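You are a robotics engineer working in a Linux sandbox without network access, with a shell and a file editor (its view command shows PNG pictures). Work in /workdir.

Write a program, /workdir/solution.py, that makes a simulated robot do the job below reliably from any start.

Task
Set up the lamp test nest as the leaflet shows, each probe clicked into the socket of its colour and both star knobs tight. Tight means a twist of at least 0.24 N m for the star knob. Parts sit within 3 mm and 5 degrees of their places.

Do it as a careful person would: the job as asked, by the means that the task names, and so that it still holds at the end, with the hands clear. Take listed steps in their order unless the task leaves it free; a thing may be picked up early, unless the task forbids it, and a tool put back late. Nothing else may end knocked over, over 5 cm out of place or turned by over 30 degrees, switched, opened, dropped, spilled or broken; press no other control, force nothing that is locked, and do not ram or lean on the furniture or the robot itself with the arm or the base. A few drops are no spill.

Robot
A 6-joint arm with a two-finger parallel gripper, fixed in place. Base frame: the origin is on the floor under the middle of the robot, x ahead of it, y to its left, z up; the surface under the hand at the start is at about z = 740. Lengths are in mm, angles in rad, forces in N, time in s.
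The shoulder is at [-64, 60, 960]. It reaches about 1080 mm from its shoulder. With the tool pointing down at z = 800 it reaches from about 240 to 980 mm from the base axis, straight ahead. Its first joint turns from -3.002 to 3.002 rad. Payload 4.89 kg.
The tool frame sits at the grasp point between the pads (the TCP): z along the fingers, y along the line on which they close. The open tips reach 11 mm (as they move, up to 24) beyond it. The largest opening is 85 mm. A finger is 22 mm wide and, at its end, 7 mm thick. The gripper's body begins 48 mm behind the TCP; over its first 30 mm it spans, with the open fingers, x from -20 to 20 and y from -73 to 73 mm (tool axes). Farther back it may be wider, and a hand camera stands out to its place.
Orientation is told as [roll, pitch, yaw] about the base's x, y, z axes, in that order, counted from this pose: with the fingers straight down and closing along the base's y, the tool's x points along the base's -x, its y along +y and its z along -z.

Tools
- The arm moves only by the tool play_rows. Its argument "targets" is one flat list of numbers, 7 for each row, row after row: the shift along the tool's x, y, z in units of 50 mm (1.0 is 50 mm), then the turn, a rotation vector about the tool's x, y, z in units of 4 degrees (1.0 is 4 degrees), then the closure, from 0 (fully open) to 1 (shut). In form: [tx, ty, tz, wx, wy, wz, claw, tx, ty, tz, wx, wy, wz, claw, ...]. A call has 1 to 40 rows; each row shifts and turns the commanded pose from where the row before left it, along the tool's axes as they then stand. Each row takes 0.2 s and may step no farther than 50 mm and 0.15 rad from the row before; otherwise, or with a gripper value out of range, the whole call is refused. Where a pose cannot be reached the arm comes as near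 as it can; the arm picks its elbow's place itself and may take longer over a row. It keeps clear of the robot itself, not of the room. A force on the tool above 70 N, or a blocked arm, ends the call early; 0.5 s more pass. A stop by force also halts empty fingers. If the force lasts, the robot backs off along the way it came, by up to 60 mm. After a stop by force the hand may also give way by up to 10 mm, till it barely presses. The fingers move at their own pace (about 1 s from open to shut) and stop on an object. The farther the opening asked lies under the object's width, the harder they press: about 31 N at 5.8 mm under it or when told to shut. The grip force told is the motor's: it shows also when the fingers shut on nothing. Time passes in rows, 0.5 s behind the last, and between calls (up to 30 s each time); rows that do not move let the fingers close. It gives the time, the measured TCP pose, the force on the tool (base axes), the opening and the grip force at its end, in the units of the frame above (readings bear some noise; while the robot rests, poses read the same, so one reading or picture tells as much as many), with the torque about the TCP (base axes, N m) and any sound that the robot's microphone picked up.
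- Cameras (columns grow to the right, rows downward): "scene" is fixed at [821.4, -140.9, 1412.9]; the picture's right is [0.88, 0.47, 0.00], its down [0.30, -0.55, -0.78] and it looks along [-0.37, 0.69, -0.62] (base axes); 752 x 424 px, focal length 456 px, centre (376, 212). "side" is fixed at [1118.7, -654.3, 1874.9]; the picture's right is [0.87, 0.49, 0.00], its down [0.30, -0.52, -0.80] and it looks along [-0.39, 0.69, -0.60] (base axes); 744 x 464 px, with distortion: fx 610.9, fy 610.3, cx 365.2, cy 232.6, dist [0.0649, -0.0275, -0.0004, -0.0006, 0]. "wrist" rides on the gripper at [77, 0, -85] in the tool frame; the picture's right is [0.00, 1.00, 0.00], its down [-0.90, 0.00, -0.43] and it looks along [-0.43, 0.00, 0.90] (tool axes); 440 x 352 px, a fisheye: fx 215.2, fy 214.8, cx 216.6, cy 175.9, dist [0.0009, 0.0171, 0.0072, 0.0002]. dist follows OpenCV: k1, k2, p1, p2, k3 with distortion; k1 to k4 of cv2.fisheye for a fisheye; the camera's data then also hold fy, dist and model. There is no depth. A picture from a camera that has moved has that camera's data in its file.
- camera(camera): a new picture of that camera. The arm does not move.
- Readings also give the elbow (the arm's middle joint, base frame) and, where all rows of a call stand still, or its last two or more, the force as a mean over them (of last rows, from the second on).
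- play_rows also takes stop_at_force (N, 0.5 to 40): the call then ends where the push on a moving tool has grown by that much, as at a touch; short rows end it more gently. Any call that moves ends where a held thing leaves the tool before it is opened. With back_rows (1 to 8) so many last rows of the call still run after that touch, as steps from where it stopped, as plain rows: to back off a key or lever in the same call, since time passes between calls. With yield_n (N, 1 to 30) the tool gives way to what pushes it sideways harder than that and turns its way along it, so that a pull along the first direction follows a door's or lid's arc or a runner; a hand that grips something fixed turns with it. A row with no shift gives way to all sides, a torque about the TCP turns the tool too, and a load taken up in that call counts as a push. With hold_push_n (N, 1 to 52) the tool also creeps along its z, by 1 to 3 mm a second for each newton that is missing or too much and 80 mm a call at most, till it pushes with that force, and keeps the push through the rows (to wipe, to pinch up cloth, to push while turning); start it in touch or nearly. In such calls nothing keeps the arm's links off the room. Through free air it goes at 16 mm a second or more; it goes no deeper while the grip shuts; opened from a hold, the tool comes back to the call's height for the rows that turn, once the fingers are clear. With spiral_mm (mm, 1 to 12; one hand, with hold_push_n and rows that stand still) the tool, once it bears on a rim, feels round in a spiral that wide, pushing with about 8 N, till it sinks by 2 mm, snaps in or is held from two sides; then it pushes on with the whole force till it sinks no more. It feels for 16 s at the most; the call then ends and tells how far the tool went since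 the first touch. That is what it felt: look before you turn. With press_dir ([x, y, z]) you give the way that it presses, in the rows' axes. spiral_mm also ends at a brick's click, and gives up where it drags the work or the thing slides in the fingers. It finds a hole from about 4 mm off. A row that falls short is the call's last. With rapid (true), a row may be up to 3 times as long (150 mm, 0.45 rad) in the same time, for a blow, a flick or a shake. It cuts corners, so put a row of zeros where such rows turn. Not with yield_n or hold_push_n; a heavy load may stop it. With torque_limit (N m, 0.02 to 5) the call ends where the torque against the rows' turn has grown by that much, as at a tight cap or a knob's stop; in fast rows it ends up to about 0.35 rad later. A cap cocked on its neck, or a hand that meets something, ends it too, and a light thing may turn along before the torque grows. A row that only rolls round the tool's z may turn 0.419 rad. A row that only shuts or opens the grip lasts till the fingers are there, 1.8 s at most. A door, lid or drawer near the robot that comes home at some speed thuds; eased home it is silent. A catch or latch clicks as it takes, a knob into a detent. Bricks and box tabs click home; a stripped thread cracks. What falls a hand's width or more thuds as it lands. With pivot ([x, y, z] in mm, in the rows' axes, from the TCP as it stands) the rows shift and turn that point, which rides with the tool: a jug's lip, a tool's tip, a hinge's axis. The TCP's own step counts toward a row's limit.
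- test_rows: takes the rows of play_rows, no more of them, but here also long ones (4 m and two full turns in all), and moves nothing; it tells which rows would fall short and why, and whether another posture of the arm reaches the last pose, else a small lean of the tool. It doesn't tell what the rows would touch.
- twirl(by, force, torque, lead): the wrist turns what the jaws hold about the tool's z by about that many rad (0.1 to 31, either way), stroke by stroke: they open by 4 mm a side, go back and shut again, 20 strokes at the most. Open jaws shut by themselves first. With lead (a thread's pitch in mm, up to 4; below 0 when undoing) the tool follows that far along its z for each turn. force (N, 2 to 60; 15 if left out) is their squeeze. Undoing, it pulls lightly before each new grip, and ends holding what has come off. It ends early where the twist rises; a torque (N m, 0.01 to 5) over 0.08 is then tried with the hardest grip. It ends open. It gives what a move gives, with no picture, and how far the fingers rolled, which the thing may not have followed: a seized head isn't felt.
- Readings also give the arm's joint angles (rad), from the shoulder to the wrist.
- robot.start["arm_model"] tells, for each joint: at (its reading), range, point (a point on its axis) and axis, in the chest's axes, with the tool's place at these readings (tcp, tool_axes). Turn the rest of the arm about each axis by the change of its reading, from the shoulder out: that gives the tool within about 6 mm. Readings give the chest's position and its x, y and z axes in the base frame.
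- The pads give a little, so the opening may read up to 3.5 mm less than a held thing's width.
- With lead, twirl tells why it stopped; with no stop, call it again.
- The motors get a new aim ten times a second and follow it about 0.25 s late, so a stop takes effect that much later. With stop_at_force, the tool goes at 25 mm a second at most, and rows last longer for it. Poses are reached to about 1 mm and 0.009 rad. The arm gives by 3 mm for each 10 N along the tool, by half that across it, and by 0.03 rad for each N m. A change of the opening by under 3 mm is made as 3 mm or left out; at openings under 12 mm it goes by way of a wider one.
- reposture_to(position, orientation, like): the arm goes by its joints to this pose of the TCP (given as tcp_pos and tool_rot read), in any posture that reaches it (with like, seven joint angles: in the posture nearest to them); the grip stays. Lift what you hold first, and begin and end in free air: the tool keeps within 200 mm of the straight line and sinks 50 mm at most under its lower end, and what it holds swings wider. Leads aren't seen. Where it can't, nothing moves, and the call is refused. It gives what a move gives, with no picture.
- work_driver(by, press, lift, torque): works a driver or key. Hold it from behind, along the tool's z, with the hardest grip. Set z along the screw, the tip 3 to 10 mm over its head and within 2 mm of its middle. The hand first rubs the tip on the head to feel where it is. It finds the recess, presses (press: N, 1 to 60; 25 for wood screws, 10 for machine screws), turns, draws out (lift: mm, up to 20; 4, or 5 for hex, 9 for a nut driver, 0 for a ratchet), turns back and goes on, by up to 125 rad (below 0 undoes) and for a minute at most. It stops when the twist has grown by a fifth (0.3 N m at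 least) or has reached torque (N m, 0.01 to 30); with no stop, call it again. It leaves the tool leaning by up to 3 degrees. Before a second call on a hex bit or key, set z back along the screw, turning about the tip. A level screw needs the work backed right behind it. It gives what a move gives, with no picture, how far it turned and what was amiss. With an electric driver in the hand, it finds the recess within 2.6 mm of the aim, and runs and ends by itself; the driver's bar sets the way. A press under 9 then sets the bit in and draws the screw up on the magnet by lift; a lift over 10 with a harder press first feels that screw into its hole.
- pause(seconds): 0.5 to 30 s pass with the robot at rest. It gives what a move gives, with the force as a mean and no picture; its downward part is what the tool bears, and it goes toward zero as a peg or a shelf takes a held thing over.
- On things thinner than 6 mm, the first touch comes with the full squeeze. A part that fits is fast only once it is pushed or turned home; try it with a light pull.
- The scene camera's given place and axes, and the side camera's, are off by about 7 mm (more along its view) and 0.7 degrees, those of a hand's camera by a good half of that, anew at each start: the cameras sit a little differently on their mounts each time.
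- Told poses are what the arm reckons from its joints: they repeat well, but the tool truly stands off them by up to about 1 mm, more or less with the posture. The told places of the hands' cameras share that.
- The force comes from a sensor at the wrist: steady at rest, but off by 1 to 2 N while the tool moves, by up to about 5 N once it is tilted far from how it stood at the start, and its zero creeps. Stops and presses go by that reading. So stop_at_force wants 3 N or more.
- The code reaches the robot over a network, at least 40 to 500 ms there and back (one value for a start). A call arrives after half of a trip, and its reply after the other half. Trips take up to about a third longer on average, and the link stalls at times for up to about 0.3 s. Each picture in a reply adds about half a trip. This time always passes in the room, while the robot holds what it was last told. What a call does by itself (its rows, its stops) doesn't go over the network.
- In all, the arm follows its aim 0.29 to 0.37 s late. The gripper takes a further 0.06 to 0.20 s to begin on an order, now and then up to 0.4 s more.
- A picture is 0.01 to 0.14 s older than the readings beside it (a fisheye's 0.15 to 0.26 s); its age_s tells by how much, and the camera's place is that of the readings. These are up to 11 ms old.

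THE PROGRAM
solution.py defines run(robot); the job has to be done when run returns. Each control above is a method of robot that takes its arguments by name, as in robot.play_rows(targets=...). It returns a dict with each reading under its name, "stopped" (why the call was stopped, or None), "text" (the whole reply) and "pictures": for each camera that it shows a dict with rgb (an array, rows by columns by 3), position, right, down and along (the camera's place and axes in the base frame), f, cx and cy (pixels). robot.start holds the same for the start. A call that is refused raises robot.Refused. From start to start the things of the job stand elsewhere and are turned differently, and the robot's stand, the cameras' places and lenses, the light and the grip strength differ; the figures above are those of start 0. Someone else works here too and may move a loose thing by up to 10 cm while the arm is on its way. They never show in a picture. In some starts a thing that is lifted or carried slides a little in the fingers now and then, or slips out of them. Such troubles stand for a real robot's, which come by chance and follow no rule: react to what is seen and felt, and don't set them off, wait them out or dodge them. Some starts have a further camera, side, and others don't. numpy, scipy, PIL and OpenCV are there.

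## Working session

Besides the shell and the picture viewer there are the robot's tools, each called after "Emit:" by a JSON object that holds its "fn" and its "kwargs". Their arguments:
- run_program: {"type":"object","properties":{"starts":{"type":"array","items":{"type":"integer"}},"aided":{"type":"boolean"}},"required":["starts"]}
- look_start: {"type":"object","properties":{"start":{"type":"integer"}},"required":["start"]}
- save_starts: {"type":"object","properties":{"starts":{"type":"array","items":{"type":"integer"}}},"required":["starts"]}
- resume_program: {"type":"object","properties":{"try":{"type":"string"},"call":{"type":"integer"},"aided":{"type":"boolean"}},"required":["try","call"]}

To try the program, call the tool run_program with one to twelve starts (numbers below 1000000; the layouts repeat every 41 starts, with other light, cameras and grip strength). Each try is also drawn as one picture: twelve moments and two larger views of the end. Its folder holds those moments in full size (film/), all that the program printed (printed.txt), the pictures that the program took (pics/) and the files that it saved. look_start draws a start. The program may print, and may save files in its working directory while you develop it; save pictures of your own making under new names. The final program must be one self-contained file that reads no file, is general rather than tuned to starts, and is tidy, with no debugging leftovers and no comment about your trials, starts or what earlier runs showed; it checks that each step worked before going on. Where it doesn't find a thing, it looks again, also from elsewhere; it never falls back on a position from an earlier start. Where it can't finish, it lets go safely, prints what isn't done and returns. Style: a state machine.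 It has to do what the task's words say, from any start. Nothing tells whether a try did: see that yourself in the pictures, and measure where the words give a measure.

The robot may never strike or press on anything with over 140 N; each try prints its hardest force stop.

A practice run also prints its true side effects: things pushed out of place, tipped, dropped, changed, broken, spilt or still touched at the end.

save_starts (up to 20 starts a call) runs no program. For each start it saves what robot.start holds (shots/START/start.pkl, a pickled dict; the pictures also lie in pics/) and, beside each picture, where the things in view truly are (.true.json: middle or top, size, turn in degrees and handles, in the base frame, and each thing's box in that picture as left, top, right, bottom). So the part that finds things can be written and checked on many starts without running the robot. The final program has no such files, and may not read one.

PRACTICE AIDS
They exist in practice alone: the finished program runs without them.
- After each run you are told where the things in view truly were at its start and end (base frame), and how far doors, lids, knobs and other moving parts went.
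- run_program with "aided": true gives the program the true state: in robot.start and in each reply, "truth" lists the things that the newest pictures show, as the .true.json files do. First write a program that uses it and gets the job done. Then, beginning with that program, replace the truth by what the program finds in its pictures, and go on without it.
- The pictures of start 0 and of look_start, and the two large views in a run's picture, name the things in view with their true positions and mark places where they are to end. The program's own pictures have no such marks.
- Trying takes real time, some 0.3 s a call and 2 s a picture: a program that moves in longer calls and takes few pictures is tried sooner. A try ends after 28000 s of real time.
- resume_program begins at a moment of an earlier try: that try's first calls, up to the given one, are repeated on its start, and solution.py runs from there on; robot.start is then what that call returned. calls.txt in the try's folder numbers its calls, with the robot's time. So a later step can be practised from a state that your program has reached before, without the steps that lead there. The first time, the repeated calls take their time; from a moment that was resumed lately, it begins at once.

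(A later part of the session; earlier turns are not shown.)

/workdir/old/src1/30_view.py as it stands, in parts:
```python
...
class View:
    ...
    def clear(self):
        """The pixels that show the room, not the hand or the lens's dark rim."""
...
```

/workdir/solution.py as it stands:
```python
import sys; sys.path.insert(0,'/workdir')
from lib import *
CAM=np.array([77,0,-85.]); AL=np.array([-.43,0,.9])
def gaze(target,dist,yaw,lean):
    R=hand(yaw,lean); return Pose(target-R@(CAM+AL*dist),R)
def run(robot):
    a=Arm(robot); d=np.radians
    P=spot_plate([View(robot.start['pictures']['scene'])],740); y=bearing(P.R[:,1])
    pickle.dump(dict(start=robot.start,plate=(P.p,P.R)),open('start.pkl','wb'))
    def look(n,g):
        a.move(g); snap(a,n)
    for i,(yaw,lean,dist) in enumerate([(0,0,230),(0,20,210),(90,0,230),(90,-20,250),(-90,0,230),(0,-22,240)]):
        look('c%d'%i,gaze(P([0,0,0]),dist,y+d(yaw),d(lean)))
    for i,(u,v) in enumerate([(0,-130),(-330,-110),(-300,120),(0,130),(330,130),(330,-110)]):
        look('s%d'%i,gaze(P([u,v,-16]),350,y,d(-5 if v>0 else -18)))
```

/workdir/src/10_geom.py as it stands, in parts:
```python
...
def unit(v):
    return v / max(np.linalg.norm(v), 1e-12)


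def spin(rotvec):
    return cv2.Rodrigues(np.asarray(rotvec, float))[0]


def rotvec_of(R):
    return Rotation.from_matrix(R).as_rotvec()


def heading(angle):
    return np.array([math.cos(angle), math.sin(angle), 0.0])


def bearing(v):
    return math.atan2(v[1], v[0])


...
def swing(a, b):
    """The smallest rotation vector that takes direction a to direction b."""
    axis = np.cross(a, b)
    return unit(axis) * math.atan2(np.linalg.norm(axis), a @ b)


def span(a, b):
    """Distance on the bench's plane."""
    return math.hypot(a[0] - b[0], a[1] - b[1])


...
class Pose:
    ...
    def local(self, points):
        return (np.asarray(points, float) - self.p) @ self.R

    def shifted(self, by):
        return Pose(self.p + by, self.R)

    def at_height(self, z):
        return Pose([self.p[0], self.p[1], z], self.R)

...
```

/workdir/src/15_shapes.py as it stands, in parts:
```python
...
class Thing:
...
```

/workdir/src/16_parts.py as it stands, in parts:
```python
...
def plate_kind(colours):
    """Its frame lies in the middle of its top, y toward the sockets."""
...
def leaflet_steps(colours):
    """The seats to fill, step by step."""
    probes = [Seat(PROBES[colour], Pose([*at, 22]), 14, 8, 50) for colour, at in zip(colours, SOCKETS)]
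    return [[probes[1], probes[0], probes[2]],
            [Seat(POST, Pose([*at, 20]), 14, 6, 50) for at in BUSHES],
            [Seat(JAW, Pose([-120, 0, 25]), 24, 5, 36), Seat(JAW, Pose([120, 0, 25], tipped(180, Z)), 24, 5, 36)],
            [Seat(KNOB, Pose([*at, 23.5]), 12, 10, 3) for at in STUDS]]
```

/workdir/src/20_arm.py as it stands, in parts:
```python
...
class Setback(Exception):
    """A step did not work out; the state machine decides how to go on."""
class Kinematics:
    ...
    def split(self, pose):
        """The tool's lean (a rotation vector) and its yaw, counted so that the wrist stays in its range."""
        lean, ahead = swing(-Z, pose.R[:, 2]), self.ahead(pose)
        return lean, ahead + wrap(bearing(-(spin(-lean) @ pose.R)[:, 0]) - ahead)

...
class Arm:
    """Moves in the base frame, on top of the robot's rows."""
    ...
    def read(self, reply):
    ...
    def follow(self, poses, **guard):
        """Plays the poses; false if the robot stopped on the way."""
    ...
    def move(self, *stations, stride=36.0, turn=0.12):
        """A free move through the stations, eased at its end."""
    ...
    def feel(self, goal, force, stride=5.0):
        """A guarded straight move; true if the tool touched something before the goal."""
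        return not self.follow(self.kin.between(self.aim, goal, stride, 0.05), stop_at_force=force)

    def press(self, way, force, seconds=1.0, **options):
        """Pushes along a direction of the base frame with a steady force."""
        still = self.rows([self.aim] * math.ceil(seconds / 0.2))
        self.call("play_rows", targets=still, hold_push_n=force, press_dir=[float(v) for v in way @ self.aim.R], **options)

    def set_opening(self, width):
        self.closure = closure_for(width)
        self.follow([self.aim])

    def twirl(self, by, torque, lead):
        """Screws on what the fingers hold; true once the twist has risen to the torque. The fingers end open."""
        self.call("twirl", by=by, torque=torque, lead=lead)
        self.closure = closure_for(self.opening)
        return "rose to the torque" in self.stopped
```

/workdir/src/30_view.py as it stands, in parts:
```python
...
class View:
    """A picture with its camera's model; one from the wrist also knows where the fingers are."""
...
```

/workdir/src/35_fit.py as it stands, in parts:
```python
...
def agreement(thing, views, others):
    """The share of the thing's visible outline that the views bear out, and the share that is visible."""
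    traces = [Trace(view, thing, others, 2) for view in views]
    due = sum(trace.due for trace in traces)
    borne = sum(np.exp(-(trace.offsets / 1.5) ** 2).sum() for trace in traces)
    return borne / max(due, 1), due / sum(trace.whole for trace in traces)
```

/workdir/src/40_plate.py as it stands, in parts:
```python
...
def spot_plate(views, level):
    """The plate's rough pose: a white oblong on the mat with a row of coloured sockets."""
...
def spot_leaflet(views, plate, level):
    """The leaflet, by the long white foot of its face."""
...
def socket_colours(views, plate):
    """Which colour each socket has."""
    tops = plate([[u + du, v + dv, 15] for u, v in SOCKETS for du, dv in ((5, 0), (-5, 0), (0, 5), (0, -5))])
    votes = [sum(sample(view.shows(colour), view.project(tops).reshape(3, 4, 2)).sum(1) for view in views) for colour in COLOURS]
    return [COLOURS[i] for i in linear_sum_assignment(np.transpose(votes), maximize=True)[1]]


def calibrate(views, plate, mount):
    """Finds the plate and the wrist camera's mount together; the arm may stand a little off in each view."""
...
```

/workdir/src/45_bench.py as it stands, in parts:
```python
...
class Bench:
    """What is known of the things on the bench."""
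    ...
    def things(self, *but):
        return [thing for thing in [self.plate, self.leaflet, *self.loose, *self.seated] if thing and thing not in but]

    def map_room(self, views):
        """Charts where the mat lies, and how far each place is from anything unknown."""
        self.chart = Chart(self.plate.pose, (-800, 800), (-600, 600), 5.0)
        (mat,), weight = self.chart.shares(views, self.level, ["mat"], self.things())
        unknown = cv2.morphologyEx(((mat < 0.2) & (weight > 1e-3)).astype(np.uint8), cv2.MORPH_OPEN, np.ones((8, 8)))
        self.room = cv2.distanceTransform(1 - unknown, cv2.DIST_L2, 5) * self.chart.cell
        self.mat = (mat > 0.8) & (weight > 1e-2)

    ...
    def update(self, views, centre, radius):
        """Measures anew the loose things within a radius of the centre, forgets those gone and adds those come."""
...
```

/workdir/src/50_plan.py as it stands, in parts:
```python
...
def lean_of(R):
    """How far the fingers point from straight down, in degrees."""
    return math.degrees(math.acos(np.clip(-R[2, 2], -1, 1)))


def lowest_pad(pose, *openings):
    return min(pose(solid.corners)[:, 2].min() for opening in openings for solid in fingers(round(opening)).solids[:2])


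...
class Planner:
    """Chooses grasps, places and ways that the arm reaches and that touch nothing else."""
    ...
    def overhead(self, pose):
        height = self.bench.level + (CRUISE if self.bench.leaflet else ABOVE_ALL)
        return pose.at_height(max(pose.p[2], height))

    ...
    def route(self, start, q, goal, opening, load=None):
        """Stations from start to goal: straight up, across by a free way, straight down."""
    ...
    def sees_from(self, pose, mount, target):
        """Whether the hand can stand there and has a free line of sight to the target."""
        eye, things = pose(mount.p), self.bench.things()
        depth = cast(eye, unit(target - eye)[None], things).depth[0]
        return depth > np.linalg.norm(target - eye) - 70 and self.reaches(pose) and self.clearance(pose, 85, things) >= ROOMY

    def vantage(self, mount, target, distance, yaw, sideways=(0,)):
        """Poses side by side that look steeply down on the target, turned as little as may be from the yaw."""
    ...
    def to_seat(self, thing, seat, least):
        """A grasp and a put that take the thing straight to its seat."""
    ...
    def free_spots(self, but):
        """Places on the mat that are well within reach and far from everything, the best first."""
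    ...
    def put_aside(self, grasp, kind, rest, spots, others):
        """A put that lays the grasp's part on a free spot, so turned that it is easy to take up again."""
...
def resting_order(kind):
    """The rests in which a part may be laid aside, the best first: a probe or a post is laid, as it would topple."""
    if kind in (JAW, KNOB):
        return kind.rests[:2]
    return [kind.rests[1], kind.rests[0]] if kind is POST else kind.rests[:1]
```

```bash
cd /workdir; cat > src/60_job.py <<'E'
# ---------------------------------------------------------------- the job

OVERVIEWS = [(-300, -110), (-290, 120), (0, 110), (290, 110), (310, -110), (0, -130)]
CLOSER_VIEWS = [(u, v * side) for side, u in zip((1, -1, 1, -1, 1), range(-440, 441, 220)) for v in (-230, -40, 150)]
PLATE_VIEWS = [(230, 0, 0), (210, 0, 20), (230, -90, 0), (240, 0, -22), (230, 90, 0), (250, 90, -20)]
KNOB_TORQUE = 0.36
KNOB_LEAD = 1.25
MOST_TRIES = 6
MOST_SEARCHES = 4


class Job:
    """The state machine: each state does one step, checks it and returns the next state."""

    def __init__(self, robot):
        self.robot, self.arm, self.bench = robot, Arm(robot), Bench()
        self.planner = Planner(self.arm.kin, self.bench)
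        self.mount = self.arm.pose.inv() @ View(robot.start["pictures"]["wrist"]).pose
        self.steps = leaflet_steps(COLOURS)
        self.filled, self.checked = {}, set()
        self.tries, self.searches, self.setbacks = collections.Counter(), 0, 0
        self.seat = self.part = self.grasp = self.put = self.hold = None

    def run(self):
        state = self.find_plate
        while state:
            DEBUG("state", state.__name__, self)
            try:
                state = state()
            except (Setback, self.robot.Refused) as trouble:
                print(f"Setback in {state.__name__}: {trouble}")
                self.setbacks += 1
                state = None if state == self.finish else self.recover if self.setbacks < 30 else self.finish
        for seat in (seat for step in self.steps for seat in step if seat not in self.checked):
            print(f"Not done: the {seat.kind.name} at {seat.pose.p[0]:+.0f} mm along the plate")

    # -- moving and looking

    def look(self):
        picture = self.robot.camera(camera="wrist")["pictures"]["wrist"]
        DEBUG("picture", picture, self)
        return View(picture, self.arm.pose, self.arm.opening, self.mount)

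    def go(self, goal):
        load = self.hold(self.part.kind.skin) if self.hold else None
        self.arm.move(*self.planner.route(self.arm.aim, self.arm.q, goal, self.arm.opening, load))

    def rise(self):
        self.arm.move(self.planner.overhead(self.arm.aim))

    def yaw(self):
        return self.arm.kin.split(self.arm.aim)[1]

    def look_at(self, target, distance, sideways=(0,), yaw=None):
        poses = self.planner.vantage(self.mount, target, distance, self.yaw() if yaw is None else yaw, sideways)
        views = []
        for pose in poses:
            self.arm.move(pose) if views else self.go(pose)
            views.append(self.look())
        return views

    def look_over(self, places, distance, turn=0.0):
        plate = self.bench.plate.pose
        return [view for u, v in places
                for view in self.look_at(plate([u, v, -PLATE_THICK]), distance, yaw=bearing(plate.R[:, 1]) + turn)]

    # -- states: getting to know the bench

    def find_plate(self):
        self.arm.set_opening(FULL_OPENING)
        self.rise()
        pose = spot_plate([View(picture) for name, picture in self.robot.start["pictures"].items() if name != "wrist"],
                          self.bench.level)
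        for yaw in np.radians([45, 15, 75, -15, -45]):
            if pose is None:
                target = self.arm.kin.foot * [1, 1, 0] + heading(yaw) * 650 + Z * self.bench.level
                pose = spot_plate(self.look_at(target, 450, yaw=yaw), self.bench.level)
        if pose is None:
            print("The plate was not found.")
            return self.finish
        self.bench.plate = Thing(plate_kind(COLOURS), pose)
        return self.survey

    def survey(self):
        bench = self.bench
        overviews = self.look_over(OVERVIEWS, 410, 0.5 * self.searches)
        bench.leaflet = spot_leaflet(overviews, bench.plate, bench.level)
        if not bench.leaflet:
            self.searches += 1
            print("The leaflet was not found.")
            return self.survey if self.searches < MOST_SEARCHES else self.finish
        views = []
        for distance, turn, lean in PLATE_VIEWS:
            yaw = bearing(bench.plate.pose.R[:, 1]) + math.radians(turn)
            pose = self.planner.gaze(self.mount, bench.plate.pose.p, distance, yaw, lean)
            if self.planner.sees_from(pose, self.mount, bench.plate.pose.p):
                self.go(pose)
                views.append(self.look())
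        plate, mount = calibrate(views + overviews, bench.plate, self.mount)
        colours = socket_colours(views, plate.pose)
        plate = Thing(plate_kind(colours), plate.pose)
        if agreement(plate, views, [])[0] < 0.7:
            raise Setback("the plate's outline does not fit")
        self.mount, self.steps = mount, leaflet_steps(colours)
        bench.plate, bench.level = plate, plate.pose.p[2] - PLATE_THICK
        bench.leaflet = spot_leaflet(overviews, plate, bench.level) or bench.leaflet
        bench.update(views + overviews, plate.pose.p, 750)
        bench.map_room(views + overviews)
        return self.choose

    def search(self):
        """Looks the bench over again for a missing part, each time from other places."""
        self.searches += 1
        if self.searches > MOST_SEARCHES:
            print(f"No {self.seat.kind.name} was found.")
            return self.finish
        turn = (0.0, 0.0, 0.9, -0.9)[self.searches % 4]
        views = self.look_over(OVERVIEWS, 330, turn) if self.searches == 1 else self.look_over(CLOSER_VIEWS, 240, turn)
        self.bench.update(views, self.bench.plate.pose.p, 750)
        return self.choose

    # -- states: one part after the other

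    def choose(self):
        step = next((step for step in self.steps if not self.checked.issuperset(step)), None)
        if step is None:
            return self.finish
        empty = [seat for seat in step if seat not in self.filled]
        if not empty:
            return self.check
        self.seat = empty[0]
        plate = self.bench.plate.pose
        options = [(self.tries[seat] + self.tries[part], part not in self.lying_in(seat), order + span(part.pose.p, plate(seat.pose.p)) / 400, seat, part)
                   for order, seat in enumerate(empty) for part in self.bench.loose if part.kind is seat.kind]
        if not options:
            return self.search
        *_, self.seat, self.part = min(options, key=lambda option: option[:3])
        self.searches = 0
        return self.inspect if self.tries[self.seat] < MOST_TRIES else self.finish

    def lying_in(self, seat):
        """The loose parts that stand in the seat already."""
        home = self.bench.plate.pose @ seat.pose
        return [part for part in self.bench.loose if part.kind is seat.kind and span(part.pose.p, home.p) < 3
                and part.pose.R[2, 2] > 0.98 and (part.kind.turned or part.pose.R[:, 0] @ home.R[:, 0] > 0.98)]

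    def inspect(self):
        """Measures the part and its neighbours from close by, and plans its move."""
        centre = self.part.pose.p
        views = self.look_at(centre, 190, (-45, 45), self.yaw() + 0.8 * self.tries[self.seat])
        if not views:
            raise Setback(f"the {self.part.kind.name} can't be looked at")
        self.bench.update(views, centre, 150)
        if self.part not in self.bench.loose or span(self.part.pose.p, centre) > 30:
            print(f"The {self.part.kind.name} is not where it was.")
            self.tries[self.seat] += 0.5
            return self.choose
        return self.plan

    def plan(self):
        for least in (0.8, -1.5):
            direct = self.planner.to_seat(self.part, self.seat, least)
            cramped = not direct or direct[0].cost > 3.2
            aside = self.planner.aside(self.part, least) if cramped else None
            if aside and (not direct or aside[0].cost < direct[0].cost - 1 and self.tries[self.seat] < 2):
                (self.grasp, self.put), self.onward = aside, self.lay_aside
                return self.pick
            if direct:
                (self.grasp, self.put), self.onward = direct, self.bring
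                return self.pick
        self.tries[self.part] += 1
        raise Setback(f"there is no way to take the {self.part.kind.name}")

    def pick(self):
        arm, part, grasp = self.arm, self.part, self.grasp
        arm.set_opening(grasp.opening)
        self.go(grasp.pose.shifted(Z * max(self.bench.level + 58 - lowest_pad(grasp.pose, grasp.opening), 35)))
        views, others = [self.look()], self.bench.things(part)
        seen = fit(Thing(part.kind, grasp.part), views, others, (3, 3, 0.2, 0.003, 0.003, 0.08), 5)
        DEBUG("fit", "pick", seen, grasp.part, views, others)
        if agreement(seen, views, others)[0] < 0.35 or span(seen.pose.p, grasp.part.p) > 5:
            raise Setback(f"the {part.kind.name} is no longer where it was")
        goal = seen.pose @ grasp.part.inv() @ grasp.pose
        arm.move(goal.shifted(Z * (arm.aim.p[2] - goal.p[2])))
        if arm.feel(goal, 5):
            if arm.pose.p[2] - goal.p[2] > 3:
                raise Setback("the fingers met something on their way down")
            arm.follow([arm.aim.shifted(Z)])
        arm.set_opening(0)
        if not self.gripping():
            raise Setback(f"the fingers closed to {arm.opening} mm, not on the {part.kind.name}")
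        self.hold = squared(arm.pose.inv() @ seen.pose, grasp.grip)
        in_seat = part in self.lying_in(self.seat)
        self.bench.loose.remove(part)
        return self.drive_home if in_seat else self.onward

    def gripping(self):
        return -4 < self.arm.opening - self.grasp.grip.width < 3

    def lay_aside(self):
        goal = self.put.part @ self.hold.inv()
        self.go(goal.shifted(Z * 25))
        if not self.gripping():
            raise Setback("the part has left the fingers")
        self.arm.feel(goal.shifted(-Z * 3), 4, 3)
        self.part.pose = self.arm.pose @ self.hold
        self.bench.loose.append(self.part)
        self.let_go()
        self.tries[self.seat] += 0.5
        return self.inspect

    def let_go(self):
        self.hold = None
        self.arm.set_opening(self.put.opening)
        self.arm.move(self.arm.aim.shifted(Z * 20), stride=7)
        self.rise()

    def bring(self):
        """Holds the part over its seat, sets it right by sight and lowers it in."""
        arm, bench, seat = self.arm, self.bench, self.seat
        self.go((self.put.part @ self.hold.inv()).shifted(Z * (seat.lead_in + 10)))
        for spiral in (3, 4, 6):
            if not self.gripping():
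                raise Setback("the part has left the fingers")
            views = [self.look()]
            held = fit(Thing(seat.kind, arm.pose @ self.hold), views, bench.things(), IN_HAND, 5, level_axes(arm.pose.R))
            plate = fit(bench.plate, views, [held, *bench.things(bench.plate)], ARM_ERROR, 3)
            DEBUG("fit", "hand", held, arm.pose @ self.hold, views, bench.things())
            DEBUG("fit", "plate", plate, bench.plate.pose, views, [held, *bench.things(bench.plate)])
            self.hold = arm.pose.inv() @ held.pose
            goal = plate.pose @ bench.plate.pose.inv() @ self.put.part @ self.hold.inv()
            arm.heard = ""
            arm.move(goal.shifted(Z * (seat.lead_in + 7)))
            arm.feel(goal.shifted(-Z * 2), 5, 2)
            if self.short_of_home() > seat.caught:
                arm.press(-Z, 10, spiral_mm=spiral)
            if self.short_of_home() <= seat.caught and self.gripping():
                return self.drive_home
            print(f"The {seat.kind.name} has not found its seat.")
            arm.move(arm.aim.shifted(Z * (seat.lead_in + 10 - self.short_of_home())), stride=7)
        raise Setback(f"the {seat.kind.name} won't go in")

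    def short_of_home(self):
        short = self.bench.plate.pose.local(self.arm.pose(self.hold.p))[2] - self.seat.pose.p[2]
        DEBUG("short", short)
        return short

    def drive_home(self):
        arm, kind = self.arm, self.seat.kind
        if kind is KNOB:
            return self.tighten
        for force in ((15,) if kind in (POST, JAW) else (15, 26, 36, 46)):
            if not arm.clicked():
                arm.press(-Z, force)
        self.short_of_home()
        self.settle_in()
        return self.choose if kind in (POST, JAW) or arm.clicked() else self.push_in

    def settle_in(self):
        self.part.pose = self.bench.plate.pose @ self.seat.pose
        self.bench.seated.append(self.part)
        self.filled[self.seat] = self.part
        self.let_go()

    def push_in(self):
        """Presses a probe that has not clicked straight down on its shoulders, a fingertip on each side of its tip."""
        print("No click.")
        return self.choose

    def tighten(self):
        tight = any(self.arm.twirl(25.0, KNOB_TORQUE, KNOB_LEAD) for _ in range(4))
        self.short_of_home()
        if not tight:
            raise Setback("the star knob does not tighten")
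        self.put = self.put._replace(opening=self.arm.opening)
        self.settle_in()
        return self.choose

    def check(self):
        """Measures every part put in so far; one that is not right counts as loose again."""
        bench = self.bench
        views = self.look_at(bench.plate.pose.p, 200, (-80, 0, 80), bearing(bench.plate.pose.R[:, 1]))
        if not views:
            raise Setback("the plate can't be looked at")
        plate = fit(bench.plate, views, bench.things(bench.plate), ARM_ERROR, 3)
        for seat, part in list(self.filled.items()):
            home, others = plate.pose @ seat.pose, [plate, *bench.things(part, bench.plate)]
            seen = fit(Thing(seat.kind, home), views, others, (2, 2, 4, 0.02, 0.02, 0.05), 6)
            off = home.inv() @ seen.pose
            DEBUG("fit", "check", seen, home, views, others)
            if agreement(seen, views, others)[0] > 0.4 and np.linalg.norm(off.p) < 2.5 and np.linalg.norm(rotvec_of(off.R)) < 0.08:
                self.checked.add(seat)
            else:
                print(f"The {seat.kind.name} does not sit right.")
                self.checked.discard(seat)
                self.tries[seat] += 1
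                bench.seated.remove(self.filled.pop(seat))
                bench.loose.append(part)
        return self.choose

    # -- states: trouble and the end

    def recover(self):
        """Lays aside what is still held, else frees the hand and looks for what was lost."""
        if not self.bench.chart:
            return self.find_plate if self.setbacks < 3 else self.finish
        self.tries[self.seat] += 1
        if self.hold:
            self.arm.follow([self.arm.aim] * 4)
        if self.hold and self.gripping():
            self.rise()
            held = self.grasp._replace(pose=self.arm.pose, part=self.arm.pose @ self.hold)
            spots, others = self.planner.free_spots(None)[:3], self.bench.things()
            puts = (self.planner.put_aside(held, self.part.kind, rest, spots, others) for rest in resting_order(self.part.kind))
            self.put = next(filter(None, puts), None)
            return self.lay_aside if self.put else self.finish
        lost, self.hold = self.hold, None
        if self.arm.closure == 1:
            self.arm.set_opening(max(self.grasp.opening, self.arm.opening + 5))
        self.rise()
        if lost:
            below = self.arm.pose.at_height(self.bench.level).p
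            self.bench.update(self.look_at(below, 260, (-60, 60)), below, 260)
        return self.choose

    def finish(self):
        """Sets down anything still held, and takes the hand clear."""
        if self.hold and self.gripping():
            self.arm.feel(self.arm.aim.at_height(self.bench.level + 10), 4)
            self.arm.set_opening(self.grasp.opening)
        self.hold = None
        self.rise()
        self.arm.move(self.arm.aim.shifted(Z * 60))
        return None


IN_HAND = (1.2, 0.4, 2.5, 0.01, 0.06, 0.02)


def level_axes(R):
    """Upright axes whose y is the line on which the fingers close."""
    x = unit(np.cross(R[:, 1], Z))
    return np.array([x, np.cross(Z, x), Z]).T


def squared(hold, grip):
    """The part's pose in the tool's frame once the pads have centred it and turned it square."""
    across = hold.R @ grip.across
    R = spin(swing(across, Y * np.sign(across[1]))) @ hold.R
    return Pose(hold(grip.centre) * [1, 0, 1] - R @ grip.centre, R)


def run(robot):
    Job(robot).run()
E
python3 - <<'E'
s=open('src/20_arm.py').read()
s=s.replace('''    def twirl(self''','''    def clicked(self):
        return "snap" in self.heard or "click" in self.heard

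    def twirl(self''')
open('src/20_arm.py','w').write(s)
E
cat > debug.py <<'E'


# ---- development log
import pickle, time, sys
_D = dict(n=0, t=time.process_time(), w=time.time())
np.set_printoptions(suppress=True, precision=1, linewidth=200)
_print = print


def print(*a):
    _print(*a)
    _log('!!', *a)


def _log(*a):
    with open('log.txt', 'a') as f:
        _print(*a, file=f)


def _bench(b):
    return dict(level=b.level, things=[(t.kind.name, t.pose.p, t.pose.R, t in b.seated) for t in b.things()])


def DEBUG(what, *a):
    if what == 'reply':
        r = a[0]
        if r['stopped'] or 'heard' in r or 'mean force' in r and abs(r['mean force'][2]) > 8:
            _log('     r', r['time'], r['tcp_pos'], 'F', r['force'], 'M', r['moment'], 'o', r['opening'], r['grasp_force'], (r['stopped'] or '')[:70], {k: r[k] for k in ('heard', 'the tool went since the first touch', 'fingers rolled') if k in r})
        _D['reply'] = r
    elif what == 'state':
        j = a[1]
        extra = ''
        if a[0] == 'pick':
            g, p = j.grasp, j.put
            extra = 'at %s tilt %.0f | grasp c%.1f lean %.0f o%.0f w%.0f | put c%.1f lean %.0f o%.0f %s' % (j.part.pose.p, 180 - lean_of(j.part.pose.R), g.cost, lean_of(g.pose.R), g.opening, g.grip.width, p.cost, lean_of(p.pose.R), p.opening, j.onward.__name__)
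        _log('%s %s t=%.0f cpu=%.0f wall=%.0f' % (a[0].upper(), j.part.kind.name if j.part else '', _D['reply']['time'], time.process_time() - _D['t'], time.time() - _D['w']), extra)
    elif what == 'picture':
        j = a[1]
        _D['n'] += 1
        pickle.dump(dict(pic=a[0], reply={k: v for k, v in j.arm.reply.items() if k not in ('pictures', 'arm_model')}, mount=(j.mount.p, j.mount.R), bench=_bench(j.bench), hold=j.hold and (j.part.kind.name, j.hold.p, j.hold.R)), open('v%03d.pkl' % _D['n'], 'wb'))
    elif what == 'fit':
        name, th, before, views, others = a
        _log('   fit %s %s #%d d=%s rot=%s agree %.2f vis %.2f' % (name, th.kind.name, _D['n'], th.pose.p - before.p, np.degrees(rotvec_of(th.pose.R @ before.R.T)), *agreement(th, views, others)))
    elif what == 'short':
        if abs(a[0] - _D.get('short', 99)) > .05:
            _log('   short %.1f' % a[0])
        _D['short'] = a[0]
    elif what == 'rated':
        if a[1]:
            _log('      rated #%d' % _D['n'], a[0], [(float(x), y) for x, y in sorted(a[1], reverse=True)[:4]])
    else:
        _log('  ', what, *a)
E
cat > build.py <<'E'
import glob,sys
s='\n\n'.join(open(f).read() for f in sorted(glob.glob('/workdir/src/*.py')))
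if 'final' in sys.argv: s=''.join(l for l in s.splitlines(True) if 'DEBUG(' not in l)
else: s+=open('/workdir/debug.py').read()
open('/workdir/solution.py','w').write(s); compile(s,'s','exec'); print(len(s.splitlines()),'lines')
E
python3 build.py
```

```text
1626 lines
```

Emit:
{"fn": "run_program", "kwargs": {"starts": [0]}}

```text
start 0: the program ran to its end; ended at 887 s after 260 calls; force stops 0; side effects: none; picture: runs/013_start0/film.png
truly, at the start (base frame, mm): rest post middle [526.0, 677.0, 759.0], turned -70.0 degrees; nest jaw middle [734.0, 274.0, 765.0], turned -139.0 degrees; rest post middle [477.0, 730.0, 759.0], turned 6.0 degrees; nest jaw middle [673.0, 572.0, 765.0], turned 136.0 degrees; blue test probe middle [232.0, 847.0, 747.0], turned 19.0 degrees; yellow test probe middle [255.0, 914.0, 747.0], turned -133.0 degrees; green test probe middle [582.0, 621.0, 747.0], turned 125.0 degrees; star knob middle [397.0, 347.0, 751.0], turned 18.0 degrees; star knob middle [762.0, 437.0, 751.0], turned 2.0 degrees
truly, at the end (base frame, mm): rest post middle [441.0, 585.0, 776.0], turned -25.0 degrees; nest jaw middle [580.0, 481.0, 781.0], turned 135.0 degrees; rest post middle [515.0, 512.0, 776.0], turned 36.0 degrees; nest jaw middle [410.0, 650.0, 781.0], turned -47.0 degrees; blue test probe middle [491.0, 610.0, 778.0], turned -138.0 degrees; yellow test probe middle [515.0, 585.0, 778.0], turned -126.0 degrees; green test probe middle [539.0, 562.0, 779.0], turned -147.0 degrees; star knob middle [396.0, 665.0, 779.0], turned 68.0 degrees; star knob middle [594.0, 467.0, 779.0], turned 24.0 degrees; probe rack middle [336.0, 753.0, 752.0], turned -45.0 degrees; leaflet middle [711.0, 757.0, 873.0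], turned -41.0 degrees; post rack middle [272.0, 817.0, 752.0], turned -45.0 degrees
```

```bash
cd /workdir; ls; wc -l src/*.py debug.py build.py; cat runs/013_start0/printed.txt | head -50; cat runs/013_start0/log.txt | head -200
```

```text
__pycache__
ba.py
build.py
cal.pkl
debug.py
lib.py
lib0.py
m1.py
m2.py
m3.py
old
pics
runs
shots
show.py
solution.py
src
start0
t1.py
t2.py
t3.py
t4.py
t5.py
t6.py
t7.py
t8.py
t9.py
tr.py
v
x0.npy
   15 src/00_head.py
   76 src/10_geom.py
  116 src/15_shapes.py
   78 src/16_parts.py
  165 src/20_arm.py
  169 src/30_view.py
   89 src/35_fit.py
   50 src/40_plate.py
  172 src/45_bench.py
  270 src/50_plan.py
  354 src/60_job.py
   52 debug.py
    5 build.py
 1611 total
FIND_PLATE  t=0 cpu=0 wall=0 
SURVEY  t=2 cpu=2 wall=3 
      rated #12 probe rack [(0.77, 1.0), (0.77, 1.0)]
      rated #12 probe rack [(0.38, 1.0), (0.38, 1.0)]
      rated #12 probe rack [(-822.67, 1.0), (-822.67, 1.0)]
      rated #12 probe rack [(0.24, 1.0), (0.24, 1.0)]
      rated #12 probe rack [(0.24, 1.0), (0.24, 1.0)]
      rated #12 probe rack [(0.6, 1.0), (0.6, 1.0)]
      rated #12 probe rack [(0.4, 1.0), (0.4, 1.0)]
      rated #12 probe rack [(0.19, 1.0), (0.19, 1.0)]
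      rated #12 probe rack [(0.09, 1.0), (0.09, 1.0)]
   found probe rack 0.7681938464389577
      rated #12 post rack [(0.68, 1.0), (0.68, 1.0)]
      rated #12 post rack [(-506.35, 1.0), (-506.35, 1.0)]
      rated #12 post rack [(-708.44, 1.0), (-708.44, 1.0)]
      rated #12 post rack [(0.03, 1.0), (0.03, 1.0)]
      rated #12 post rack [(0.17, 1.0), (0.17, 1.0)]
      rated #12 post rack [(0.54, 1.0), (0.54, 1.0)]
      rated #12 post rack [(0.32, 1.0), (0.32, 1.0)]
      rated #12 post rack [(0.16, 1.0), (0.16, 1.0)]
      rated #12 post rack [(0.31, 1.0), (0.31, 1.0)]
      rated #12 post rack [(0.04, 1.0), (0.04, 1.0)]
   found post rack 0.6795410814973772
      rated #12 nest jaw [(0.82, 1.0), (0.38, 1.0), (0.18, 0.01), (0.12, 0.0)]
      rated #12 nest jaw [(0.81, 1.0), (0.37, 1.0), (0.32, 0.0), (0.29, -0.86)]
      rated #12 nest jaw [(0.78, 1.0), (0.33, -0.86), (0.29, 1.0), (0.21, -0.0)]
   found nest jaw 0.815682879395558
      rated #12 nest jaw [(0.81, 1.0), (0.37, 1.0), (0.32, 0.0), (0.29, -0.86)]
   found nest jaw 0.8058249911714783
      rated #12 star knob [(0.8, 1.0), (0.65, -0.0), (0.61, -0.0), (0.21, -1.0)]
      rated #12 star knob [(0.83, 1.0), (0.65, 0.0), (0.65, -0.0), (0.27, -1.0)]
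      rated #12 star knob [(0.22, 0.0), (0.18, 1.0), (-0.54, -0.0)]
      rated #12 star knob [(0.1, 1.0), (-105.36, 0.0), (-132.44, -0.0)]
      rated #12 star knob [(0.01, 0.0), (0.0, 1.0), (-0.05, -0.0)]
      rated #12 star knob [(0.3, 0.0), (0.24, -0.0), (0.17, 1.0)]
      rated #12 star knob [(0.26, -0.0), (0.17, 1.0), (-0.02, 0.0)]
      rated #12 star knob [(0.34, 1.0), (0.32, -0.0), (0.25, 0.0)]
      rated #12 star knob [(0.15, 1.0), (0.15, 0.0), (0.08, -0.0)]
      rated #12 star knob [(0.2, 0.0), (0.18, 1.0), (0.05, 0.0)]
      rated #12 star knob [(-1.42, 1.0), (-39.7, -0.0), (-63.41, 0.0)]
   found star knob 0.8296153818521782
      rated #12 star knob [(0.8, 1.0), (0.65, -0.0), (0.61, -0.0), (0.21, -1.0)]
      rated #12 star knob [(0.22, 0.0), (0.18, 1.0), (-0.54, -0.0)]
      rated #12 star knob [(0.1, 1.0), (-105.36, 0.0), (-132.44, -0.0)]
      rated #12 star knob [(0.01, 0.0), (0.0, 1.0), (-0.05, -0.0)]
      rated #12 star knob [(0.3, 0.0), (0.24, -0.0), (0.17, 1.0)]
      rated #12 star knob [(0.26, -0.0), (0.17, 1.0), (-0.02, 0.0)]
      rated #12 star knob [(0.34, 1.0), (0.32, -0.0), (0.25, 0.0)]
      rated #12 star knob [(0.15, 1.0), (0.15, 0.0), (0.08, -0.0)]
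      rated #12 star knob [(0.2, 0.0), (0.18, 1.0), (0.05, 0.0)]
      rated #12 star knob [(-1.42, 1.0), (-39.7, -0.0), (-63.41, 0.0)]
   found star knob 0.8019878772526796
      rated #12 rest post [(0.89, 1.0)]
      rated #12 rest post [(0.92, 1.0)]
      rated #12 rest post [(0.89, 1.0)]
      rated #12 rest post [(0.92, 1.0)]
   found rest post 0.921562837426466
      rated #12 rest post [(0.89, 1.0)]
      rated #12 rest post [(0.89, 1.0)]
   found rest post 0.8880506392720554
      rated #12 blue probe [(0.59, 0.0), (0.34, -0.0)]
   found blue probe 0.5901192793050655
      rated #12 yellow probe [(0.76, -0.0), (0.58, 0.0)]
   found yellow probe 0.7627298264619804
      rated #12 green probe [(0.81, 0.0), (0.54, 0.0)]
   found green probe 0.8066593058768605
CHOOSE  t=53 cpu=17 wall=42 
INSPECT yellow probe t=53 cpu=17 wall=42 
      rated #14 post rack [(0.82, 1.0), (0.82, 1.0)]
      rated #14 blue probe [(0.75, -0.0), (0.45, 0.0), (-0.15, 1.0)]
      rated #14 yellow probe [(0.78, 0.0), (0.53, -0.0)]
PLAN yellow probe t=75 cpu=18 wall=51 
PICK yellow probe t=75 cpu=18 wall=51 at [256.2 913.4 748. ] tilt 90 | grasp c0.6 lean 12 o28 w14 | put c0.1 lean 12 o28 lay_aside
   fit pick yellow probe #15 d=[ 0.3  1.3 -0. ] rot=[-0.   0.  -0.8] agree 0.82 vis 0.76
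LAY_ASIDE yellow probe t=90 cpu=18 wall=58 
     r 98.0 [313.0, 495.7, 767.2] F [-0.6, -0.6, 0.0] M [0.08, -0.07, 0.01] o 14.0 30.7 stopped in row 10: the force on the tool changed by as much as was ask {}
INSPECT yellow probe t=103 cpu=18 wall=65 
      rated #17 yellow probe [(0.8, 0.0), (0.56, -0.0)]
PLAN yellow probe t=108 cpu=19 wall=68 
PICK yellow probe t=108 cpu=20 wall=69 at [312.  494.6 747.9] tilt 90 | grasp c2.1 lean 55 o28 w14 | put c1.4 lean 35 o28 bring
   fit pick yellow probe #18 d=[-0.4 -0.4 -0. ] rot=[-0.   0.   0.4] agree 0.82 vis 0.81
BRING yellow probe t=120 cpu=20 wall=74 
   fit hand yellow probe #19 d=[0.5 1.2 0.7] rot=[ 0.6 -1.4  0. ] agree 0.63 vis 0.79
   fit plate plate #19 d=[0.2 0.3 0.4] rot=[-0. -0. -0.] agree 0.94 vis 0.83
     r 128.7 [503.7, 572.8, 806.3] F [-0.1, -0.5, 0.2] M [0.07, 0.03, -0.01] o 13.6 30.9 stopped in row 9: the force on the tool changed by as much as was aske {}
   short 10.5
     r 138.4 [502.9, 572.0, 801.2] F [-0.7, -0.3, -0.6] M [0.17, 0.01, 0.05] o 13.6 30.5 stopped in row 5: it sank and bears again, or is held from two sides;  {'the tool went since the first touch': [-0.7, -0.7, -4.9]}
   short 5.7
DRIVE_HOME yellow probe t=138 cpu=20 wall=91 
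     r 140.1 [502.8, 571.9, 800.3] F [-3.1, -3.1, 14.6] M [0.27, -0.16, 0.02] o 13.6 30.9  {}
     r 141.8 [503.3, 572.6, 797.8] F [-2.4, -0.3, 24.2] M [0.48, -0.29, 0.09] o 13.6 30.3  {}
     r 143.6 [503.2, 572.8, 788.8] F [-3.8, -0.6, 30.2] M [0.37, -0.33, 0.03] o 13.6 30.9  {'heard': 'snap'}
   short -6.1
CHOOSE yellow probe t=149 cpu=20 wall=98 
INSPECT blue probe t=149 cpu=20 wall=98 
      rated #21 probe rack [(0.8, 1.0), (0.8, 1.0)]
      rated #21 post rack [(0.83, 1.0), (0.83, 1.0)]
      rated #21 blue probe [(0.72, 0.0), (0.47, -0.0)]
PLAN blue probe t=156 cpu=20 wall=103 
PICK blue probe t=156 cpu=21 wall=104 at [233.9 846.7 747.7] tilt 90 | grasp c2.2 lean 45 o28 w14 | put c2.0 lean 45 o28 bring
   fit pick blue probe #22 d=[-0.7 -0.3 -0. ] rot=[-0.  -0.   0.5] agree 0.70 vis 0.94
BRING blue probe t=176 cpu=21 wall=113 
   fit hand blue probe #23 d=[-0.3  0.3  1. ] rot=[ 0.6 -1.2  0. ] agree 0.71 vis 0.92
   fit plate plate #23 d=[-0.3  0.2  0.4] rot=[ 0.  0. -0.] agree 0.92 vis 0.75
     r 187.3 [478.7, 595.3, 803.5] F [-0.4, -0.9, -1.5] M [0.11, -0.03, 0.02] o 14.0 30.9 stopped in row 9: the force on the tool changed by as much as was aske {}
   short 9.3
   short 4.7
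DRIVE_HOME blue probe t=205 cpu=22 wall=134 
     r 206.6 [478.3, 594.7, 798.1] F [-8.8, 1.0, 13.7] M [0.38, 0.02, 0.2] o 14.0 30.7  {}
     r 208.3 [478.5, 595.2, 795.9] F [-8.1, 1.5, 24.2] M [0.54, -0.22, 0.17] o 14.0 31.0  {}
     r 210.0 [478.3, 595.2, 789.3] F [-10.3, 2.7, 35.3] M [0.69, -0.3, 0.19] o 14.0 30.9  {'heard': 'snap'}
   short -3.6
     r 211.3 [480.3, 592.6, 780.8] F [-4.1, -3.9, 19.6] M [0.22, 0.06, 0.1] o 28.7 1.5  {}
CHOOSE blue probe t=215 cpu=22 wall=141 
INSPECT green probe t=215 cpu=22 wall=141 
      rated #25 nest jaw [(0.79, 1.0), (0.62, 1.0), (0.31, -0.0), (0.29, 0.0)]
      rated #25 rest post [(0.93, 1.0)]
      rated #25 green probe [(0.78, 0.0), (0.56, 0.0)]
PLAN green probe t=222 cpu=22 wall=145 
PICK green probe t=222 cpu=23 wall=146 at [583.  621.  747.9] tilt 90 | grasp c0.3 lean 0 o28 w14 | put c0.0 lean 0 o28 lay_aside
   fit pick green probe #26 d=[-0.  -0.1 -0. ] rot=[ 0.  0. -3.] agree 0.68 vis 0.87
LAY_ASIDE green probe t=233 cpu=23 wall=151 
     r 240.7 [315.7, 497.9, 766.4] F [-0.1, 0.2, -0.1] M [-0.01, -0.04, 0.0] o 14.0 31.1 stopped in row 10: the force on the tool changed by as much as was ask {}
INSPECT green probe t=246 cpu=23 wall=158 
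      rated #28 green probe [(0.77, -0.0), (0.53, -0.0)]
PLAN green probe t=250 cpu=23 wall=161 
PICK green probe t=250 cpu=24 wall=162 at [311.8 497.  747.6] tilt 90 | grasp c2.3 lean 55 o28 w14 | put c1.4 lean 35 o23 bring
   fit pick green probe #29 d=[ 0.4  0.  -0. ] rot=[ 0.  -0.   1.2] agree 0.81 vis 0.88
BRING green probe t=262 cpu=24 wall=167 
   fit hand green probe #30 d=[0.4 1.  0.3] rot=[ 0.4 -0.6  0. ] agree 0.69 vis 0.89
   fit plate plate #30 d=[-0.1  0.3  0.5] rot=[-0.  0. -0.] agree 0.90 vis 0.75
     r 270.9 [527.6, 548.4, 807.2] F [-0.2, -0.7, -0.1] M [0.11, -0.06, 0.0] o 13.6 30.3 stopped in row 9: the force on the tool changed by as much as was aske {}
   short 10.6
     r 282.6 [526.3, 549.9, 802.2] F [1.2, -1.4, -0.9] M [0.2, -0.14, -0.01] o 14.0 30.5 stopped in row 5: it sank and bears again, or is held from two sides;  {'the tool went since the first touch': [-0.8, 1.7, -4.7]}
   short 5.8
DRIVE_HOME green probe t=283 cpu=24 wall=184 
     r 284.3 [526.2, 549.5, 801.8] F [-2.4, -3.7, 14.3] M [0.32, -0.25, -0.01] o 13.6 30.5  {}
     r 286.0 [527.2, 549.4, 799.6] F [-2.2, -6.6, 23.7] M [0.4, -0.35, -0.03] o 13.6 30.6  {}
     r 287.9 [527.0, 549.6, 790.3] F [-1.4, -6.4, 31.5] M [0.35, -0.35, 0.01] o 13.6 30.2  {'heard': 'snap'}
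   short -5.6
CHOOSE green probe t=293 cpu=24 wall=192 
CHECK green probe t=293 cpu=24 wall=192 
   fit check yellow probe #33 d=[ 0.5 -0.3 -1.9] rot=[-0.5  0.8  0.3] agree 0.88 vis 0.49
   fit check blue probe #33 d=[ 0.1 -0.1 -1.8] rot=[-0.1  0.1 -0.2] agree 0.67 vis 0.63
   fit check green probe #33 d=[ 0.1  0.4 -0.9] rot=[-0.5  0.6  0.1] agree 0.85 vis 0.62
CHOOSE green probe t=300 cpu=25 wall=196 
INSPECT rest post t=300 cpu=25 wall=196 
      rated #35 rest post [(0.92, 1.0)]
      rated #35 rest post [(0.96, 1.0)]
PLAN rest post t=306 cpu=25 wall=200 
PICK rest post t=306 cpu=25 wall=200 at [527.5 677.4 759.7] tilt 0 | grasp c0.6 lean 0 o34 w20 | put c0.2 lean 0 o34 bring
   fit pick rest post #36 d=[-0.3  0.2  0. ] rot=[-0.  -0.   0.2] agree 0.93 vis 1.00
BRING rest post t=316 cpu=25 wall=204 
   fit hand rest post #37 d=[-0.2  0.3 -0.7] rot=[ 0.3 -0.6 -0. ] agree 0.86 vis 1.00
   fit plate plate #37 d=[-0.2  0.1 -0.2] rot=[ 0.  0. -0.] agree 0.98 vis 0.59
   short -1.0
DRIVE_HOME rest post t=324 cpu=25 wall=210 
     r 325.3 [441.9, 585.0, 798.5] F [-2.9, -2.8, 15.4] M [-0.07, -0.06, -0.03] o 19.9 30.7  {}
CHOOSE rest post t=331 cpu=25 wall=214 
INSPECT rest post t=331 cpu=25 wall=214 
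      rated #39 probe rack [(0.82, 1.0), (0.82, 1.0)]
      rated #39 rest post [(0.97, 1.0)]
PLAN rest post t=337 cpu=26 wall=218 
PICK rest post t=337 cpu=26 wall=218 at [478.9 730.3 759.7] tilt 0 | grasp c0.6 lean 0 o34 w20 | put c0.2 lean 0 o34 bring
   fit pick rest post #40 d=[-0.7  0.1  0. ] rot=[-0.  -0.  -0.1] agree 0.97 vis 1.00
BRING rest post t=347 cpu=26 wall=222 
   fit hand rest post #41 d=[ 0.1  0.4 -0.5] rot=[-0.4  0.4  0.1] agree 0.90 vis 1.00
   fit plate plate #41 d=[ 0.3  0.2 -0.1] rot=[ 0.  0. -0.] agree 0.97 vis 0.62
   short -0.6
DRIVE_HOME rest post t=355 cpu=26 wall=228 
     r 356.8 [516.0, 511.1, 798.9] F [-2.8, -1.8, 13.6] M [-0.11, 0.1, -0.05] o 19.9 30.9  {}
   short -0.7
CHOOSE rest post t=362 cpu=26 wall=232 
CHECK rest post t=362 cpu=26 wall=232 
   fit check yellow probe #44 d=[ 0.4  0.  -1.8] rot=[0.2 0.9 0. ] agree 0.84 vis 0.49
   fit check blue probe #44 d=[ 0.   0.1 -2.1] rot=[-0.3  0.1 -0.2] agree 0.68 vis 0.62
   fit check green probe #44 d=[ 0.1  0.6 -1. ] rot=[-0.8  0.4  0.1] agree 0.85 vis 0.63
   fit check rest post #44 d=[-0.3  0.1 -1.8] rot=[ 0.  0. -0.] agree 0.94 vis 1.00
   fit check rest post #44 d=[ 0.2 -0.1 -1.8] rot=[-0.  -0.1  0.2] agree 0.93 vis 1.00
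CHOOSE rest post t=368 cpu=26 wall=236 
INSPECT nest jaw t=368 cpu=26 wall=236 
      rated #46 nest jaw [(0.82, 1.0), (0.36, 1.0), (0.21, -0.86), (-0.02, 0.0)]
PLAN nest jaw t=375 cpu=27 wall=240 
PICK nest jaw t=375 cpu=27 wall=240 at [674.8 571.1 765.9] tilt 0 | grasp c1.0 lean 0 o58 w44 | put c0.2 lean 0 o58 bring
   fit pick nest jaw #47 d=[-1.8  0.7 -0. ] rot=[ 0.  -0.1  0. ] agree 0.92 vis 0.62
BRING nest jaw t=390 cpu=27 wall=247 
   fit hand nest jaw #48 d=[ 0.8 -0.4 -1.5] rot=[ 0.8  0.9 -0.1] agree 0.80 vis 0.62
   fit plate plate #48 d=[ 0.2 -0.2 -0.1] rot=[-0. -0.  0.] agree 0.92 vis 0.34
     r 402.2 [433.0, 628.0, 813.5] F [0.2, -1.0, -1.2] M [0.02, -0.1, -0.02] o 43.8 30.3 stopped in row 14: the force on the tool changed by as much as was ask {}
   short 7.3
   short -2.1
DRIVE_HOME nest jaw t=420 cpu=28 wall=270 
     r 421.9 [433.9, 626.0, 803.8] F [-1.7, -0.1, 12.7] M [0.01, -0.17, 0.08] o 43.8 30.4  {}
   short -2.0
CHOOSE nest jaw t=427 cpu=28 wall=274 
INSPECT nest jaw t=427 cpu=28 wall=274 
      rated #50 nest jaw [(0.85, 1.0), (0.32, 1.0), (0.31, -0.86), (0.26, -0.86)]
PLAN nest jaw t=433 cpu=28 wall=277 
PICK nest jaw t=433 cpu=28 wall=278 at [735.6 272.5 766.1] tilt 0 | grasp c1.0 lean 0 o58 w44 | put c0.2 lean 0 o58 bring
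   fit pick nest jaw #51 d=[-0.7 -0.5 -0.2] rot=[ 0.  -0.  -0.2] agree 0.90 vis 0.62
```

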